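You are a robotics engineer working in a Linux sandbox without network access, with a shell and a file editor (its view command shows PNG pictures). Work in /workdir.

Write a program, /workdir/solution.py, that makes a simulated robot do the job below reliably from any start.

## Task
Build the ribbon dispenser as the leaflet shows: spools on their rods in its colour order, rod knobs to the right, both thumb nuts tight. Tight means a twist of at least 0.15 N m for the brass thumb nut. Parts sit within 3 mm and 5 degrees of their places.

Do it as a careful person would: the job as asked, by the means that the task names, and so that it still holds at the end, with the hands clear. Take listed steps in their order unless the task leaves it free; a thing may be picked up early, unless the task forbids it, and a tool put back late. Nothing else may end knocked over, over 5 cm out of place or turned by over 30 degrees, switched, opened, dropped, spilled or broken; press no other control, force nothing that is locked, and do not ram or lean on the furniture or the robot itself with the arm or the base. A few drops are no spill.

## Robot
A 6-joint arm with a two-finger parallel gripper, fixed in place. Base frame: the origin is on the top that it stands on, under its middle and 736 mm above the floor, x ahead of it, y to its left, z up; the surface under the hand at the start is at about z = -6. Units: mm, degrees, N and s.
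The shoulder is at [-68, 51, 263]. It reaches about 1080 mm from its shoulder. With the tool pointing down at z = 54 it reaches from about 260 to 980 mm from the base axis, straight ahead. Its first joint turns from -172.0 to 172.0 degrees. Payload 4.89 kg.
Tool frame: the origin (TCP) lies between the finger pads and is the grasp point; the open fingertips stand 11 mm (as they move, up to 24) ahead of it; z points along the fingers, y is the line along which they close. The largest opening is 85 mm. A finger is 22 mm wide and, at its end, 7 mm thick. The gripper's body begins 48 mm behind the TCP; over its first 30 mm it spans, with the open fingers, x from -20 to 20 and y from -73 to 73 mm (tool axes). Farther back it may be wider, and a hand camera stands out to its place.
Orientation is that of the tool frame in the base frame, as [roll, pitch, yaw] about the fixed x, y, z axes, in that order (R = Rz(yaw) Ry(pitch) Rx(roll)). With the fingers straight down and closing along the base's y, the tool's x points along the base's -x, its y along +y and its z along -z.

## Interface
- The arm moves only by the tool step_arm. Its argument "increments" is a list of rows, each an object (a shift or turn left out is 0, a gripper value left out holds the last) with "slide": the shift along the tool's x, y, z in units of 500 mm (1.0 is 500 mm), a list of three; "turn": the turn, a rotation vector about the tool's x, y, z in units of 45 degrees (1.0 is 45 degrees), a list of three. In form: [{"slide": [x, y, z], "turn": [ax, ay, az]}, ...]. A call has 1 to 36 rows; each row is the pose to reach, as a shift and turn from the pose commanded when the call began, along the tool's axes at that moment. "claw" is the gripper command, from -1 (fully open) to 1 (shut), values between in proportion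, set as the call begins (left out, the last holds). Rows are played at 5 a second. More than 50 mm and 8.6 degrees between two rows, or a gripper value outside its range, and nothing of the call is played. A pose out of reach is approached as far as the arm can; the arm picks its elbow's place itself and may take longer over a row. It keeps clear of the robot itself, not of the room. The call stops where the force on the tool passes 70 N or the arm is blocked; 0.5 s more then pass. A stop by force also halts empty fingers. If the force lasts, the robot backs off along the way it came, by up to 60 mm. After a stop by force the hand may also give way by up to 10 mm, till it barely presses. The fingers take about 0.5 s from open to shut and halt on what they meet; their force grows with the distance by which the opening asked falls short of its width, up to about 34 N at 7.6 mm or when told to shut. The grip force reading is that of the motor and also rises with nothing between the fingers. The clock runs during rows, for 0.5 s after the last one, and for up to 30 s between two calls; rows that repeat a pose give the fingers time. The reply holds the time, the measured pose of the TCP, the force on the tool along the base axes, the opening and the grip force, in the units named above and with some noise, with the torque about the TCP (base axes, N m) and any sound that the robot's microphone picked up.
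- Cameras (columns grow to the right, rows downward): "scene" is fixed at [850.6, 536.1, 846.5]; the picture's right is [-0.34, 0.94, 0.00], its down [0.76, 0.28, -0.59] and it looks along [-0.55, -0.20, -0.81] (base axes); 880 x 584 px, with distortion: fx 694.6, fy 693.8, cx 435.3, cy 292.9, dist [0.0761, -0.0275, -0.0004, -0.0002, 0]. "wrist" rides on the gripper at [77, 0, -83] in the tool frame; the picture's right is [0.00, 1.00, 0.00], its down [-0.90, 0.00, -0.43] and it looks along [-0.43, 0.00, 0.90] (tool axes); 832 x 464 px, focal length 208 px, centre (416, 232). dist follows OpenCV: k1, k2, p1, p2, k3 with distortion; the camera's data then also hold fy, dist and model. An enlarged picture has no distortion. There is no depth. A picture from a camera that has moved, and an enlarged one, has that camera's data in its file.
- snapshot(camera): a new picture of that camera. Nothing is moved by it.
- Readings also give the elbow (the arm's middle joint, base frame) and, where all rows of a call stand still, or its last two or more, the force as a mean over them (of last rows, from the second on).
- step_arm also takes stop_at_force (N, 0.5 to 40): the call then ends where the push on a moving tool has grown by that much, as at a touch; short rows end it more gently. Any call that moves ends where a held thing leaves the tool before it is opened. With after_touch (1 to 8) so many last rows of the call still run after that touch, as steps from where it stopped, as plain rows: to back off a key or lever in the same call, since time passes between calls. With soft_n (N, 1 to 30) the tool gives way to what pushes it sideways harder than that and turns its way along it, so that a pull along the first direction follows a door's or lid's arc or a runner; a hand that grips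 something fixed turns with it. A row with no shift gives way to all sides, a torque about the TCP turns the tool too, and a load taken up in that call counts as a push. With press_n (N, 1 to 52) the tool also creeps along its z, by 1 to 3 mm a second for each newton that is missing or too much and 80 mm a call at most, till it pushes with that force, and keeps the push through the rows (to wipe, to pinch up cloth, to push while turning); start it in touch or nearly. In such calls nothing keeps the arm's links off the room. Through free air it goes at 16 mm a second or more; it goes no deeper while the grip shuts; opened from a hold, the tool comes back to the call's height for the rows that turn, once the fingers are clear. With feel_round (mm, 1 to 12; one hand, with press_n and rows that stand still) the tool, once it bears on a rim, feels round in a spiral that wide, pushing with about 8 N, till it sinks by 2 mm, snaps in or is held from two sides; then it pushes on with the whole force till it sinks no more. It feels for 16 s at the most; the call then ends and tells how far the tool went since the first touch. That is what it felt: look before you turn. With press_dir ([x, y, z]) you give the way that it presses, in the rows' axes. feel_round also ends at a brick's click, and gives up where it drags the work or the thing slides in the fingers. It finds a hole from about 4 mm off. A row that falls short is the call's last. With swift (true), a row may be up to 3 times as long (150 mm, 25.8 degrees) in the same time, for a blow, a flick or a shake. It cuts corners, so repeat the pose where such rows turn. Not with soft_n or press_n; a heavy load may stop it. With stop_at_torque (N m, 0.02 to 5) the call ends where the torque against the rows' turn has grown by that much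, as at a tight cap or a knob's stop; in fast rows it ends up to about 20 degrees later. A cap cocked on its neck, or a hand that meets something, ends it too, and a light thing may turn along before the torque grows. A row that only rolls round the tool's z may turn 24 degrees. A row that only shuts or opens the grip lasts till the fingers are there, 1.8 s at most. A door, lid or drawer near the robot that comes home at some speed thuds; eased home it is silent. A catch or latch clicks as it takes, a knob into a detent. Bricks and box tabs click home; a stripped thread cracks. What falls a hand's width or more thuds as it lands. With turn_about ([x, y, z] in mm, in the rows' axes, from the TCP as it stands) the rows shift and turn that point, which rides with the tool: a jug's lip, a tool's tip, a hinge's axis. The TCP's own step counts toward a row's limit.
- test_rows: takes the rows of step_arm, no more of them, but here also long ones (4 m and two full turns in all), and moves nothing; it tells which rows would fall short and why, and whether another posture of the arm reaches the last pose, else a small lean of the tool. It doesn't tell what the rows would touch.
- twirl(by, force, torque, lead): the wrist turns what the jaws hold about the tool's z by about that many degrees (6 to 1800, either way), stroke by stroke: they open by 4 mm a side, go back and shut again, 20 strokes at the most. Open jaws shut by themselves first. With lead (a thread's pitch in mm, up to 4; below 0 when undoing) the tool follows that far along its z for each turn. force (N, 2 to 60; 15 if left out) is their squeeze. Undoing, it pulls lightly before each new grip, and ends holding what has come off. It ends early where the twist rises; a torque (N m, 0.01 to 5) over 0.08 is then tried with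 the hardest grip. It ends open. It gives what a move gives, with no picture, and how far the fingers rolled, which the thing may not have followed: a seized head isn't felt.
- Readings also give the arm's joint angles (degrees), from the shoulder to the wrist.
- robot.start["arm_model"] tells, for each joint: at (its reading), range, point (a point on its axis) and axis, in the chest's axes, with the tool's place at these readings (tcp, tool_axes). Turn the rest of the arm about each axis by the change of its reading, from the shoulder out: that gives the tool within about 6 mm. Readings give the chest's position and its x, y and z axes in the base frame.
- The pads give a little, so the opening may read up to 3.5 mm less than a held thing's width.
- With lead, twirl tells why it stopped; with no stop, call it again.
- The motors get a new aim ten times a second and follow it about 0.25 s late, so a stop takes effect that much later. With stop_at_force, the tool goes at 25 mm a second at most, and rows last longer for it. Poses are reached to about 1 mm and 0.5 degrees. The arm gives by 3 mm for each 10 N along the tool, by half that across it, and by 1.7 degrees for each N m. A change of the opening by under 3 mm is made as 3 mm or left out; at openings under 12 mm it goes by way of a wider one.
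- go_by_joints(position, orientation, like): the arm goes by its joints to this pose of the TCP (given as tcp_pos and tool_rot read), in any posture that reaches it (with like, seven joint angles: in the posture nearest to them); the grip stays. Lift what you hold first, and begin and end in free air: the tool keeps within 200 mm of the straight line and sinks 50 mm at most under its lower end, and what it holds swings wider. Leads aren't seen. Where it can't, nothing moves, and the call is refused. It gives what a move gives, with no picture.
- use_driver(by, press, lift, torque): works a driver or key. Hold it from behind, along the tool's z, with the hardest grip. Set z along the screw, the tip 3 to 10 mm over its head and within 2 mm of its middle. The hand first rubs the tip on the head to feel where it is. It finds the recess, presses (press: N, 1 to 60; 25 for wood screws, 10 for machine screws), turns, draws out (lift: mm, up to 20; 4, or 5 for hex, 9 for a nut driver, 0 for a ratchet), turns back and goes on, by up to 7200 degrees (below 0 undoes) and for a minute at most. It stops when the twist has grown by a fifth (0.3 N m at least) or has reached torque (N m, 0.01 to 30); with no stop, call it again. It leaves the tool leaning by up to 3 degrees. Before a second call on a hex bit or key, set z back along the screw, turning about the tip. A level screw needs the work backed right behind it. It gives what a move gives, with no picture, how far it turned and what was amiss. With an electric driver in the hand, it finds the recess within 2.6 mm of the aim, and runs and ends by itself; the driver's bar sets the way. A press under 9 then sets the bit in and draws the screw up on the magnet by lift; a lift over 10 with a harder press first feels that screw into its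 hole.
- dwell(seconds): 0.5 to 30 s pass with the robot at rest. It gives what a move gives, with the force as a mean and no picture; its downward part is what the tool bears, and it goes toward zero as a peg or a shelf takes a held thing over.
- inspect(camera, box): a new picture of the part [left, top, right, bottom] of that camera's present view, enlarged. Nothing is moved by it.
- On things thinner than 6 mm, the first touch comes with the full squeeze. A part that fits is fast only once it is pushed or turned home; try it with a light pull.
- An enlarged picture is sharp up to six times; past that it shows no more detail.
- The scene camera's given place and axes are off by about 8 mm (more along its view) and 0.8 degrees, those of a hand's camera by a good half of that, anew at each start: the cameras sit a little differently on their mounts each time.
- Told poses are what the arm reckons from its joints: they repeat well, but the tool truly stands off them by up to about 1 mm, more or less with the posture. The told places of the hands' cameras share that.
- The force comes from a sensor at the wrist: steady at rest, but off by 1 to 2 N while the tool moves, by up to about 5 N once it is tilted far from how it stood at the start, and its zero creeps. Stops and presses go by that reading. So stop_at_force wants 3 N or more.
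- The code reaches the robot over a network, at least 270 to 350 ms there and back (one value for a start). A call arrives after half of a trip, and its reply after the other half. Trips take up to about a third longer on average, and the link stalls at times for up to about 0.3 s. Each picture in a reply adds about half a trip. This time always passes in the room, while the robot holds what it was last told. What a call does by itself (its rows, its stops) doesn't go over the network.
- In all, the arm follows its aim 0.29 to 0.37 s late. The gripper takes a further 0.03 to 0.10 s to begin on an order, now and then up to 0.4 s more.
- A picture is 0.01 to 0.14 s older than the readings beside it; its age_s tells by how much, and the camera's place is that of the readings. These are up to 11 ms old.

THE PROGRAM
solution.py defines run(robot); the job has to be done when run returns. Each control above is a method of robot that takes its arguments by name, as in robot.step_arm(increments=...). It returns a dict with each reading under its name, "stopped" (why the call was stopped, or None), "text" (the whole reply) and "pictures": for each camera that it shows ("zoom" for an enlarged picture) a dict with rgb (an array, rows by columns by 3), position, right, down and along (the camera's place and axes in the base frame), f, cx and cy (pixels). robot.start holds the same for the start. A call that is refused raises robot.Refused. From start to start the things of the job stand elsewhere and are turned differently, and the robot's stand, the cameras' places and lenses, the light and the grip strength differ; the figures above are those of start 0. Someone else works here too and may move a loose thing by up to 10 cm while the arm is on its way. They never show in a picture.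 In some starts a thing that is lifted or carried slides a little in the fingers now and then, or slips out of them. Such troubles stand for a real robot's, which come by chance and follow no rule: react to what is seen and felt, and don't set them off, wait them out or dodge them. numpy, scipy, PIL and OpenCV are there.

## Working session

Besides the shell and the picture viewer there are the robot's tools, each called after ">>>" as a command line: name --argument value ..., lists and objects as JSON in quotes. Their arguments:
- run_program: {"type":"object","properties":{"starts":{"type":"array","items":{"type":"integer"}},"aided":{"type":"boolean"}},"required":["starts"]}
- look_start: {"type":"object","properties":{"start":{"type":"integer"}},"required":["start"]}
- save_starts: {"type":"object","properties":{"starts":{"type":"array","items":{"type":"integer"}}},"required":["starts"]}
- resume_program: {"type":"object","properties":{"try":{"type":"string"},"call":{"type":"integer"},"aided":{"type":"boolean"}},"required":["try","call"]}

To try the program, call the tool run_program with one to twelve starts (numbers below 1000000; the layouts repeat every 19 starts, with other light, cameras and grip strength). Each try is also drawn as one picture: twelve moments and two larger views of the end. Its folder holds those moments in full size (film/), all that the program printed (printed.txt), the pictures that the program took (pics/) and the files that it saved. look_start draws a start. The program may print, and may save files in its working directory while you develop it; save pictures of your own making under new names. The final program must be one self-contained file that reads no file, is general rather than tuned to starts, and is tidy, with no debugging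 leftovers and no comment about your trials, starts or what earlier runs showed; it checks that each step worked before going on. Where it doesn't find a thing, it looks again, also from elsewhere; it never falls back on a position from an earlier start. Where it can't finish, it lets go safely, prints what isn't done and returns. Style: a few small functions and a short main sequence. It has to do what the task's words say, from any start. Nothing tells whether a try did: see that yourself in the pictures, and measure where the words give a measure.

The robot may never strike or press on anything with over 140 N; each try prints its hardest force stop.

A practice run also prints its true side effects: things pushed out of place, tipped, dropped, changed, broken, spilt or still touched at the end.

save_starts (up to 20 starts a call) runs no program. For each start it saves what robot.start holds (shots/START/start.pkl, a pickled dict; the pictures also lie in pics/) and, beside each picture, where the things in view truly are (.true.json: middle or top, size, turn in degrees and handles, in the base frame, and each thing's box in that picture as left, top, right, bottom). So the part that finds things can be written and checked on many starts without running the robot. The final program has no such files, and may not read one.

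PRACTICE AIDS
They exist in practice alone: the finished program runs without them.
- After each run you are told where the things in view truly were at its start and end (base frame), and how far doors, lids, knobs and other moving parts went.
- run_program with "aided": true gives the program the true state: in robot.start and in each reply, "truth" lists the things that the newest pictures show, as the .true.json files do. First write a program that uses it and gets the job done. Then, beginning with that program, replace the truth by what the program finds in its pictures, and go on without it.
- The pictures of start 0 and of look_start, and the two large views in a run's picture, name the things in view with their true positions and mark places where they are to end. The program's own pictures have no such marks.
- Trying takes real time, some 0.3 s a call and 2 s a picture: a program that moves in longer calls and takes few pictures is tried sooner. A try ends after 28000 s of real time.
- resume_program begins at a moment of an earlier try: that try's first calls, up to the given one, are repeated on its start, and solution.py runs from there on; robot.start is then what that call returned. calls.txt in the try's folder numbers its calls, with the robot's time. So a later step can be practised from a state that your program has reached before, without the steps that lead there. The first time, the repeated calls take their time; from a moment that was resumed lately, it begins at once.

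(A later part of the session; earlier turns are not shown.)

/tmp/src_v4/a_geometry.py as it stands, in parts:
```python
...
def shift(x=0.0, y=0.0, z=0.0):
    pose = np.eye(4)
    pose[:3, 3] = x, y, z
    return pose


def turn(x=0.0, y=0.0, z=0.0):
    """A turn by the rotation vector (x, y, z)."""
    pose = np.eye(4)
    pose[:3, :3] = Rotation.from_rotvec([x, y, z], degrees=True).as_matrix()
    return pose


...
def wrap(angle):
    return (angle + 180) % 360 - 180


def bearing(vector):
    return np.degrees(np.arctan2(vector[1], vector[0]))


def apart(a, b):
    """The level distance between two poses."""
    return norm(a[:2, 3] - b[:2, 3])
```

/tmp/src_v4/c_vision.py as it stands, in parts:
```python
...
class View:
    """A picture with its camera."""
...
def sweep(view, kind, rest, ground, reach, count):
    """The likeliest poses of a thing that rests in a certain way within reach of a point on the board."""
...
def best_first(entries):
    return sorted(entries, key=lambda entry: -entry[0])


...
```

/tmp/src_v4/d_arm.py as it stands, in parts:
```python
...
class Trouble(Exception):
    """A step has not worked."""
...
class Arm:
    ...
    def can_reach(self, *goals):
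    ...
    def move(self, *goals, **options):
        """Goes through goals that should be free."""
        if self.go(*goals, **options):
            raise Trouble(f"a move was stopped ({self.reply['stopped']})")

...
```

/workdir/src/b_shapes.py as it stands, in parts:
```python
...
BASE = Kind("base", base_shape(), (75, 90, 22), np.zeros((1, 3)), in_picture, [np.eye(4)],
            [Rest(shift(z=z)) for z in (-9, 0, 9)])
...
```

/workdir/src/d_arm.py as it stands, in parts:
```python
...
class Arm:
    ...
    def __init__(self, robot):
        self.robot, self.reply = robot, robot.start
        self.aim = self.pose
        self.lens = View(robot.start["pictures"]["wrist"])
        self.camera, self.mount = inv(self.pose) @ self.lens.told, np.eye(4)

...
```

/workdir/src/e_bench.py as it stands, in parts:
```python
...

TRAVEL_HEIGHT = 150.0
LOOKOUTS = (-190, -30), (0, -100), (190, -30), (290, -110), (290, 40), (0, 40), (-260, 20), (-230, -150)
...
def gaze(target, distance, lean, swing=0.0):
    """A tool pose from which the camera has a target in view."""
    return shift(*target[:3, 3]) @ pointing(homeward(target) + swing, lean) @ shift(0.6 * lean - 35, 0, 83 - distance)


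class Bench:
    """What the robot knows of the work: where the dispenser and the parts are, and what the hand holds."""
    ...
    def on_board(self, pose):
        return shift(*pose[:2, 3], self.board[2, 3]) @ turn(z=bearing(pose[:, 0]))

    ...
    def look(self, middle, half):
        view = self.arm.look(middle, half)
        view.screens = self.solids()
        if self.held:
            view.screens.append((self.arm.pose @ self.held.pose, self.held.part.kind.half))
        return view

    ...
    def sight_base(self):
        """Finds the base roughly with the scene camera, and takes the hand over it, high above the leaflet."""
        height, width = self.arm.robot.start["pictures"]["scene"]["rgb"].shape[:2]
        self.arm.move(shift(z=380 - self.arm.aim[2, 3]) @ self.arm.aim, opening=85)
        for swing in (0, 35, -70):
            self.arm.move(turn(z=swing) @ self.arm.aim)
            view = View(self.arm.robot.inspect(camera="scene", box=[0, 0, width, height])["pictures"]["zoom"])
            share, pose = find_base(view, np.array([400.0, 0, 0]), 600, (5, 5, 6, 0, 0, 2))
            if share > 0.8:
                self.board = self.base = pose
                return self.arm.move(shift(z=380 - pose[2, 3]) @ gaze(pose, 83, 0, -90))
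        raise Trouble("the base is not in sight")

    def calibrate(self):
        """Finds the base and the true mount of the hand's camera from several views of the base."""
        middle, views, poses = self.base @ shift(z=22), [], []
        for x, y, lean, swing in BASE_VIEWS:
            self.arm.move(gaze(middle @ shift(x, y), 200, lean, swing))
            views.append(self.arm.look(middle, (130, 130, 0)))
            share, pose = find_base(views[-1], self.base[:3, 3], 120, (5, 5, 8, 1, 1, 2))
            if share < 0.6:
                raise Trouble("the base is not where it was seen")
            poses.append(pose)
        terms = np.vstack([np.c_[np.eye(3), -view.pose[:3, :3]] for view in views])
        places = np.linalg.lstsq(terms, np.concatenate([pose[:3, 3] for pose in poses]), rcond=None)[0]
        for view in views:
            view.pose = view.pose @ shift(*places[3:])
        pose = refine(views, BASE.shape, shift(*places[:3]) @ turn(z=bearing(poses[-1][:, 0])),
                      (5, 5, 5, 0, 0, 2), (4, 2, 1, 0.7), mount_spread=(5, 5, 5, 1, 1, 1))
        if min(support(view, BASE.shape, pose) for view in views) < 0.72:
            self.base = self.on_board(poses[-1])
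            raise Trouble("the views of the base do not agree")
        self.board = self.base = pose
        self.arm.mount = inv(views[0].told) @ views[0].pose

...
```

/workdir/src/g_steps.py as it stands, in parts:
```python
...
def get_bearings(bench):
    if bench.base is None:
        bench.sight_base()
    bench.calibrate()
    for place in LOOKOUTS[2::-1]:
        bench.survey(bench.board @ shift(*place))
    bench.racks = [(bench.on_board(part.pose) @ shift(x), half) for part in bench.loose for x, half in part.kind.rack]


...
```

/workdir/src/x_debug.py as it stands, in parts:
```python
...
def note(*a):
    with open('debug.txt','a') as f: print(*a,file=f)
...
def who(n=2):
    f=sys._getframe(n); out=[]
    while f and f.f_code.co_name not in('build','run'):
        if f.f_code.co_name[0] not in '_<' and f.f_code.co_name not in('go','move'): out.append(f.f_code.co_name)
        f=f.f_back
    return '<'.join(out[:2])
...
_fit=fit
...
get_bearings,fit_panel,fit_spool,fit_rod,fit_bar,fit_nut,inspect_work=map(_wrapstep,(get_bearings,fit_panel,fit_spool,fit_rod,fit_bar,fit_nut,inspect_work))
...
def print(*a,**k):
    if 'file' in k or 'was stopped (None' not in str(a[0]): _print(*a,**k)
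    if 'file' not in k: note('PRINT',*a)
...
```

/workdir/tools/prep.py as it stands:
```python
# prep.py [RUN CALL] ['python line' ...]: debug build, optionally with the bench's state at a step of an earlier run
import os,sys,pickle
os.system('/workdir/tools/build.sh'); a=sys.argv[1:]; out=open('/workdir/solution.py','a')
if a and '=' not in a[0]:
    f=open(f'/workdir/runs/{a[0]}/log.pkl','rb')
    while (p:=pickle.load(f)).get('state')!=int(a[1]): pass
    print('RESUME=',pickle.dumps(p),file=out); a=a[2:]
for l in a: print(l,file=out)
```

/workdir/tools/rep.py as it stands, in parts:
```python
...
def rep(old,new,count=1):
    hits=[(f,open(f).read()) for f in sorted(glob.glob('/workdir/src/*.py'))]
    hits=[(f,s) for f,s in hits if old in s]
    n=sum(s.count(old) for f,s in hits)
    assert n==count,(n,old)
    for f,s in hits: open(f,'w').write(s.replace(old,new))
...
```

>>> run_program --starts '[4161]' --aided true

```text
start 4161: the program ran to its end; ended at 119 s after 52 calls; force stops 0; side effects: none; picture: runs/057_start4161/film.png
truly, at the start (base frame, mm): green side panel middle [134.0, 359.0, 29.0], turned 42.0 degrees; green side panel middle [174.0, 396.0, 29.0], turned 42.0 degrees; spool rod middle [394.0, 585.0, 14.0], turned -138.0 degrees; spool rod middle [434.0, 622.0, 14.0], turned -138.0 degrees; pink ribbon spool middle [192.0, 251.0, 8.0], turned 42.0 degrees; red ribbon spool middle [546.0, 553.0, 8.0], turned 42.0 degrees; yellow ribbon spool middle [529.0, 423.0, 8.0], turned 42.0 degrees; teal ribbon spool middle [338.0, 204.0, 8.0], turned -118.0 degrees; purple ribbon spool middle [476.0, 489.0, 8.0], turned 42.0 degrees; blue ribbon spool middle [255.0, 315.0, 8.0], turned 42.0 degrees; guide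 bar middle [473.0, 663.0, 14.0], turned 132.0 degrees; brass thumb nut middle [358.0, 281.0, 5.0], turned 78.0 degrees; brass thumb nut middle [398.0, 350.0, 5.0], turned -116.0 degrees; dispenser base middle [322.0, 450.0, 22.0], turned 42.0 degrees; cream work board middle [339.0, 432.0, 2.0], turned 42.0 degrees; leaflet middle [100.0, 621.0, 124.0], turned 38.0 degrees
truly, at the end (base frame, mm): green side panel middle [134.0, 359.0, 29.0], turned 42.0 degrees; green side panel middle [341.0, 490.0, 35.0], turned 42.0 degrees; spool rod middle [394.0, 585.0, 14.0], turned -138.0 degrees; spool rod middle [434.0, 622.0, 14.0], turned -138.0 degrees; pink ribbon spool middle [192.0, 251.0, 8.0], turned 42.0 degrees; red ribbon spool middle [546.0, 553.0, 8.0], turned 42.0 degrees; yellow ribbon spool middle [529.0, 423.0, 8.0], turned 42.0 degrees; teal ribbon spool middle [338.0, 204.0, 8.0], turned -118.0 degrees; purple ribbon spool middle [476.0, 489.0, 8.0], turned 42.0 degrees; blue ribbon spool middle [255.0, 315.0, 8.0], turned 42.0 degrees; guide bar middle [473.0, 663.0, 14.0], turned 132.0 degrees; brass thumb nut middle [358.0, 281.0, 5.0], turned 78.0 degrees; brass thumb nut middle [398.0, 350.0, 5.0], turned -116.0 degrees; dispenser base middle [322.0, 450.0, 22.0], turned 42.0 degrees; cream work board middle [339.0, 432.0, 2.0], turned 42.0 degrees; leaflet middle [100.0, 621.0, 124.0], turned 38.0 degrees
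The dispenser is built.
```

```bash
cd /workdir && cut -c1-900 runs/057_start4161/debug.txt | head -30
```

```text
STEP get_bearings 0 call None
    #1 t2 sight_base<get_bearings [346.2 327.9 380. ] F [0.1 0.  0.1] Tz 0.0 op 85.2 
   rows 6 [[-0.1, 0.0, -34.6, -0.0, 0.0, 0.0], [-0.2, 0.0, -138.3, -0.0, 0.0, 0.0]] time: 2.1 | tcp_pos: [346.2, 327.9, 380.0] | tool_rot: [-180.0, 0.1, -180.0] | ft_force: [0.1, 0.0, 0.1] | mean force: [-0.38, -0.09, 0.8] | ft_torque: [0.0, 0.02, 0.0] | opening: 85.2 | finger_force: 0.0 | joint angles: [31.0, -10.0, 0.0, 108.8, 98.8, 90.0, 31.0] | elbow: [-7.1, -32.0, 681.9] | joints allow a turn about the tool's z of: [140.0, -200.0] | chest position: [0.1, 0.0, 263.1] | chest axes: [[1.0, 0.0, 0.0], [0.0, 1.0, 0.0], [0.0, 0.0, 1.0]]
    #2 t4 sight_base<get_bearings [346.2 327.9 379.9] F [-0.1  0.3  0.4] Tz 0.0 op 85.2 
   rows 3 [[0.0, 0.0, 0.0, -0.0, 0.0, 0.0], [0.0, 0.0, 0.0, -0.0, 0.0, 0.0]] time: 3.6 | tcp_pos: [346.2, 327.9, 379.9] | tool_rot: [-180.0, 0.1, -180.0] | ft_force: [-0.1, 0.3, 0.4] | mean force: [-0.02, 0.1, 0.19] | ft_torque: [-0.04, -0.01, 0.0] | opening: 85.2 | finger_force: 0.1 | joint angles: [31.0, -10.0, 0.0, 108.8, 98.8, 90.0, 31.0] | elbow: [-7.1, -32.0, 681.9] | joints allow a turn about the tool's z of: [140.0, -200.0] | chest position: [0.1, 0.0, 263.1] | chest axes: [[1.0, 0.0, 0.0], [0.0, 1.0, 0.0], [0.0, 0.0, 1.0]]
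    #4 t11 sight_base<get_bearings [ 95.  466.8 380.2] F [0.1 0.3 0.2] Tz 0.0 op 85.2 
   rows 9 [[35.8, 19.9, -0.1, -0.0, 0.0, -5.0], [250.7, 139.3, -0.4, -0.1, 0.0, -35.0]] time: 11.4 | tcp_pos: [95.0, 466.8, 380.2] | tool_rot: [180.0, 0.2, -145.0] | ft_force: [0.1, 0.3, 0.2] | mean force: [-0.47, 0.45, 0.26] | ft_torque: [-0.03, 0.02, 0.0] | opening: 85.2 | finger_force: 0.0 | joint angles: [69.1, -5.2, 0.0, 104.7, 99.7, 90.1, 34.1] | elbow: [39.9, -34.0, 685.8] | joints allow a turn about the tool's z of: [140.0, -210.0] | chest position: [0.1, 0.0, 263.1] | chest axes: [[1.0, 0.0, 0.0], [0.0, 1.0, 0.0], [0.0, 0.0, 1.0]]
    #6 t20 sight_base<get_bearings [  1.6 -35.2 354.1] F [-0.7  0.3 -0.4] Tz 0.01 op 85.2 
   rows 12 [[-17.7, -18.4, 0.1, 0.0, 0.0, 8.1], [-176.7, -184.2, 0.5, 0.1, 0.1, 80.7]] time: 19.5 | tcp_pos: [346.2, 417.7, 379.7] | tool_rot: [179.9, 0.0, 134.1] | ft_force: [-0.7, -0.2, -0.4] | mean force: [0.31, -0.08, -0.29] | ft_torque: [0.02, -0.1, 0.01] | opening: 85.2 | finger_force: 0.1 | joint angles: [40.2, 0.2, 0.0, 99.5, 99.8, 90.0, 86.1] | elbow: [56.9, 6.1, 688.0] | joints allow a turn about the tool's z of: [90.0, -260.0] | chest position: [0.1, 0.0, 263.1] | chest axes: [[1.0, 0.0, 0.0], [0.0, 1.0, 0.0], [0.0, 0.0, 1.0]]
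    #7 t22 calibrate<get_bearings [  0.6 -34.5 138.7] F [-0.   0.7  0.7] Tz 0.02 op 85.2 
   rows 7 [[0.0, -0.1, 43.0, 0.0, 0.0, -0.0], [0.1, -0.4, 215.2, 0.0, 0.0, -0.1]] time: 21.9 | tcp_pos: [345.0, 417.5, 164.3] | tool_rot: [-179.7, 0.0, 134.6] | ft_force: [-0.5, 0.5, 0.7] | mean force: [-0.17, 0.62, -0.04] | ft_torque: [-0.07, -0.06, 0.02] | opening: 85.2 | finger_force: 0.0 | joint angles: [40.3, 14.0, 0.0, 119.2, 133.0, 90.0, 85.7] | elbow: [133.9, 71.9, 674.9] | joints allow a turn about the tool's z of: [90.0, -260.0] | chest position: [0.1, 0.0, 263.1] | chest axes: [[1.0, 0.0, 0.0], [0.0, 1.0, 0.0], [0.0, 0.0, 1.0]]
    #9 t26 calibrate<get_bearings [  2.5 -78.8 110.4] F [-1.  -1.7 -1.8] Tz -0.06 op 85.2 
   rows 7 [[-8.8, 0.0, 5.8, -0.0, 7.0, 0.0], [-43.8, 0.2, 29.0, -0.2, 35.0, 0.1]] time: 26.0 | tcp_pos: [376.3, 386.2, 136.0] | tool_rot: [179.6, -35.0, 134.6] | ft_force: [0.4, -1.9, -1.8] | mean force: [0.08, -1.65, -1.92] | ft_torque: [0.28, 0.17, -0.06] | opening: 85.2 | finger_force: 0.0 | joint angles: [19.2, 19.0, 0.0, 121.5, 124.2, 58.6, 60.2] | elbow: [189.0, 51.8, 665.0] | joints allow a turn about the tool's z of: [110.0, -230.0] | chest position: [0.1, 0.0, 263.1] | chest axes: [[1.0, 0.0, 0.0], [0.0, 1.0, 0.0], [0.0, 0.0, 1.0]]
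    #11 t30 calibrate<get_bearings [130.5 -34.5 138.3] F [-0.1  0.2  0. ] Tz 0.01 op 85.2 
   rows 7 [[9.7, 26.0, -0.1, 0.0, -7.0, 0.1], [48.7, 129.8, -0.7, 0.0, -35.0, 0.4]] time: 30.1 | tcp_pos: [440.8, 505.3, 163.9] | tool_rot: [-179.9, 0.0, 133.9] | ft_force: [-0.2, 0.1, 0.0] | mean force: [0.25, 0.07, 0.23] | ft_torque: [-0.02, -0.03, 0.01] | opening: 85.2 | finger_force: 0.1 | joint angles: [40.8, 28.4, 0.0, 97.7, 126.0, 90.1, 86.9] | elbow: [207.9, 137.1, 637.2] | joints allow a turn about the tool's z of: [80.0, -260.0] | chest position: [0.1, 0.0, 263.1] | chest axes: [[1.0, 0.0001, 0.0], [-0.0001, 1.0, 0.0], [0.0, 0.0, 1.0]]
    #13 t35 calibrate<get_bearings [  33.7 -138.4  138.7] F [-0.   0.3  0. ] Tz 0.01 op 85.2 
   rows 11 [[-11.2, -11.0, -0.0, -0.0, -0.0, -8.3], [-101.0, -99.2, -0.3, -0.0, -0.0, -75.1]] time: 35.1 | tcp_pos: [439.6, 363.3, 164.3] | tool_rot: [-179.9, 0.1, -151.0] | ft_force: [-0.2, 0.2, 0.0] | mean force: [0.13, 0.17, -0.22] | ft_torque: [-0.04, -0.02, 0.01] | opening: 85.2 | finger_force: 0.0 | joint angles: [29.0, 16.2, 0.0, 116.3, 132.7, 90.1, 0.0] | elbow: [161.0, 63.9, 671.0] | joints allow a turn about the tool's z of: [170.0, -170.0] | chest position: [0.1, 0.0, 263.1] | chest axes: [[1.0, 0.0, 0.0], [0.0, 1.0, 0.0], [0.0, 0.0, 1.0]]
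    #15 t39 calibrate<get_bearings [ 34.6   0.8 139. ] F [ 0.6 -0.4  0.3] Tz 0.01 op 85.2 
   rows 6 [[7.9, 34.0, -0.1, -0.0, 0.0, -3.8], [31.5, 135.8, -0.3, -0.1, 0.0, -15.3]] time: 39.0 | tcp_pos: [346.2, 466.5, 164.6] | tool_rot: [179.9, -0.1, -135.7] | ft_force: [0.7, 0.1, 0.3] | mean force: [0.21, 0.73, -0.01] | ft_torque: [-0.01, 0.1, 0.01] | opening: 85.2 | finger_force: 0.1 | joint angles: [44.2, 18.7, 0.0, 112.6, 131.1, 89.9, 0.0] | elbow: [153.0, 99.9, 666.0] | joints allow a turn about the tool's z of: [170.0, -170.0] | chest position: [0.1, 0.0, 263.1] | chest axes: [[1.0, 0.0, 0.0], [0.0, 1.0, 0.0], [0.0, 0.0, 1.0]]
    #17 t45 calibrate<get_bearings [ -2.3  78.7 110.3] F [1.9 1.1 0.3] Tz -0.17 op 85.2 
   rows 17 [[2.3, 5.2, 2.0, 2.3, 0.1, -6.0], [34.8, 78.7, 29.3, 27.5, 27.4, -86.9]] time: 45.2 | tcp_pos: [266.4, 499.0, 135.9] | tool_rot: [179.8, -34.9, -45.6] | ft_force: [0.7, 2.1, 0.3] | mean force: [0.35, 2.15, 0.62] | ft_torque: [-0.16, 0.1, -0.17] | opening: 85.2 | finger_force: 0.1 | joint angles: [66.8, 30.1, 0.0, 103.5, 118.5, 121.8, -63.2] | elbow: [136.9, 198.8, 631.0] | joints allow a turn about the tool's z of: [230.0, -110.0] | chest position: [0.1, 0.0, 263.1] | chest axes: [[1.0, 0.0, 0.0], [0.0, 1.0, 0.0], [0.0, 0.0, 1.0]]
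    #19 t49 calibrate<get_bearings [130.   34.9 139.8] F [-0.2  0.4  0. ] Tz 0.01 op 85.2 
   rows 7 [[11.2, -26.0, 0.7, 0.0, -7.0, 0.1], [55.8, -130.0, 3.4, -0.0, -35.0, 0.4]] time: 49.3 | tcp_pos: [393.5, 556.1, 165.4] | tool_rot: [-179.9, -0.2, -45.8] | ft_force: [-0.4, 0.2, 0.0] | mean force: [0.1, 0.74, 0.28] | ft_torque: [-0.05, -0.05, 0.01] | opening: 85.2 | finger_force: 0.0 | joint angles: [47.2, 30.0, 0.0, 94.8, 124.9, 90.2, -87.0] | elbow: [199.1, 161.1, 630.9] | joints allow a turn about the tool's z of: [260.0, -80.0] | chest position: [0.1, 0.0, 263.1] | chest axes: [[1.0, -0.0001, 0.0], [0.0001, 1.0, 0.0], [0.0, 0.0, 1.0]]
    #22 t56 travel<views_of [281.7 -31.5 241.3] F [ 1.4  0.9 -0.1] Tz 0.05 op 85.2 
   rows 19 [[0.0, 0.0, 0.0, -0.0, -0.0, -0.0], [64.7, -156.5, -73.4, -12.2, 11.6, 91.7]] time: 56.5 | tcp_pos: [550.7, 618.1, 238.4] | tool_rot: [179.6, -15.1, -138.3] | ft_force: [0.4, 1.6, -0.1] | mean force: [0.47, 1.33, -0.07] | ft_torque: [-0.2, 0.03, 0.05] | opening: 85.2 | finger_force: 0.1 | joint angles: [41.7, 55.9, 0.0, 34.6, 75.4, 89.7, -0.1] | elbow: [318.1, 239.0, 502.1] | joints allow a turn about the tool's z of: [170.0, -170.0] | chest position: [0.1, 0.0, 263.1] | chest axes: [[1.0, 0.0, 0.0], [0.0, 1.0, 0.0], [0.0, 0.0, 1.0]]
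  SURVEY v7 purple[139 -76] red[235 -75] bar[255  55] rod[144  50] yellow[ 135 -160] rod[199  50]
    #25 t63 travel<views_of [  89.8 -114.4  241.7] F [ 1.5  0.4 -0.1] Tz 0.05 op 85.2 
   rows 11 [[-0.0, -0.0, 0.0, 0.0, -0.0, -0.0], [183.5, -86.2, 48.9, -2.0, -0.1, 8.1]] time: 63.3 | tcp_pos: [465.4, 427.3, 238.8] | tool_rot: [-179.8, -14.8, -146.8] | ft_force: [0.8, 1.3, -0.1] | mean force: [0.71, 0.6, -0.27] | ft_torque: [-0.14, 0.09, 0.05] | opening: 85.2 | finger_force: 0.0 | joint angles: [33.4, 24.6, 0.0, 88.0, 97.9, 90.2, 0.2] | elbow: [204.0, 103.0, 649.0] | joints allow a turn about the tool's z of: [170.0, -170.0] | chest position: [0.1, 0.0, 263.1] | chest axes: [[1.0, 0.0, 0.0], [0.0, 1.0, 0.0], [0.0, 0.0, 1.0]]
  SURVEY v8 nut[ -11 -125] nut[ -87 -149] teal[-153 -192] blue[-142  -55] purple[140 -75] yellow[ 135 -160]
    #28 t70 travel<views_of [-98.8 -33.7 241.3] F [1.6 1.2 0.3] Tz 0.06 op 85.2 
```

```bash
cd /workdir && cp -r src /tmp/src_v5 && cat > /tmp/e.py <<'EOF'
exec(open('tools/rep.py').read())
rep('''        """Finds the base roughly with the scene camera, and takes the hand over it, high above the leaflet."""
        height, width = self.arm.robot.start["pictures"]["scene"]["rgb"].shape[:2]
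        self.arm.move(shift(z=380 - self.arm.aim[2, 3]) @ self.arm.aim, opening=85)
        for swing in (0, 35, -70):
            self.arm.move(turn(z=swing) @ self.arm.aim)
            view = View(self.arm.robot.inspect(camera="scene", box=[0, 0, width, height])["pictures"]["zoom"])
            share, pose = find_base(view, np.array([400.0, 0, 0]), 600, (5, 5, 6, 0, 0, 2))
            if share > 0.8:
                self.board = self.base = pose
                return self.arm.move(shift(z=380 - pose[2, 3]) @ gaze(pose, 83, 0, -90))
        raise Trouble("the base is not in sight")
''','''        """Looks for the base with the scene camera, and makes sure of it with the hand's, from above the leaflet."""
        def fly_to(pose):
            goal = shift(z=LOOKOUT_HEIGHT - pose[2, 3]) @ pose
            if arm.can_reach(goal):
                arm.move(goal)

        arm = self.arm
        height, width = arm.robot.start["pictures"]["scene"]["rgb"].shape[:2]
        arm.move(shift(z=LOOKOUT_HEIGHT - arm.aim[2, 3]) @ arm.aim, opening=85)
        for swing in (0, 25, -25):
            fly_to(turn(z=swing) @ arm.start)
            view = View(arm.robot.inspect(camera="scene", box=[0, 0, width, height])["pictures"]["zoom"])
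            guess = shift(*find_base(view, np.array([400.0, 0, 0]), 600, (5, 5, 6, 0, 0, 2))[1][:2, 3])
            fly_to(gaze(guess, 83, 0, -90))
            share, pose = find_base(arm.look(guess, (300, 300, 0)), guess[:3, 3], 220, (5, 5, 6, 0, 0, 2))
            if share > 0.7:
                self.board = self.base = pose
                return fly_to(gaze(pose, 83, 0, -90))
        raise Trouble("the base is not in sight")
''',1)
rep('TRAVEL_HEIGHT = 150.0','TRAVEL_HEIGHT, LOOKOUT_HEIGHT = 150.0, 380.0',1)
rep('''            self.base = self.on_board(poses[-1])
''','',1)
rep('''    if bench.base is None:
        bench.sight_base()
''','''    bench.sight_base()
''',1)
rep('''        self.aim = self.pose
        self.lens''','''        self.start = self.aim = self.pose
        self.lens''',1)
EOF
python3 /tmp/e.py; cat >> src/x_debug.py <<'EOF'
def find_base(view, ground, reach, spread):
    fits=best_first([_fit(view, BASE.shape, pose, spread, (3, 1.5)) for rest in BASE.rests for pose in sweep(view, BASE, rest, ground, reach, 3)]+[(0, shift(*ground))])
    s,q=fits[0]
    flip=max([a for a,b in fits if apart(b,q)<80 and abs(wrap(bearing(b[:,0])-bearing(q[:,0])))>20]+[0])
    other=max([(a,round(apart(b,q))) for a,b in fits if apart(b,q)>=40]+[(0,0)])
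    t=[np.array(t['centre'])-(0,0,25) for t in DBG['bench'].arm.robot.last.get('truth') or [] if 'base' in t['name']]
    note(f'  BASE {who()} {s:.2f} flip {flip:.2f} other {other[0]:.2f}@{other[1]}',*[q[:3,3]-x for x in t])
    return s,q
_support=support
def support(view,shape,pose):
    u=_support(view,shape,pose)
    if who().startswith('calibrate'): note(f'  AGREE {u:.2f}')
    return u
def bearings_only(robot):
    b=Bench(robot)
    try: get_bearings(b)
    except Trouble as t: print(t)
    note('FOUND',len(b.loose),sorted(Counter(p.name for p in b.loose).items()))
EOF
python3 tools/prep.py 'run=bearings_only'; grep -n "self.start\|\.start" src/*.py
```

```text
1632 solution.py
src/d_arm.py:58:        self.robot, self.reply = robot, robot.start
src/d_arm.py:59:        self.start = self.aim = self.pose
src/d_arm.py:60:        self.lens = View(robot.start["pictures"]["wrist"])
src/e_bench.py:85:        height, width = arm.robot.start["pictures"]["scene"]["rgb"].shape[:2]
src/e_bench.py:88:            fly_to(turn(z=swing) @ arm.start)
src/x_debug.py:33:    if RESUME: robot.start['pictures']=robot.snapshot(camera='wrist')['pictures']
src/x_debug.py:140:    if who().startswith('calibrate'): note(f'  AGREE {u:.2f}')
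```

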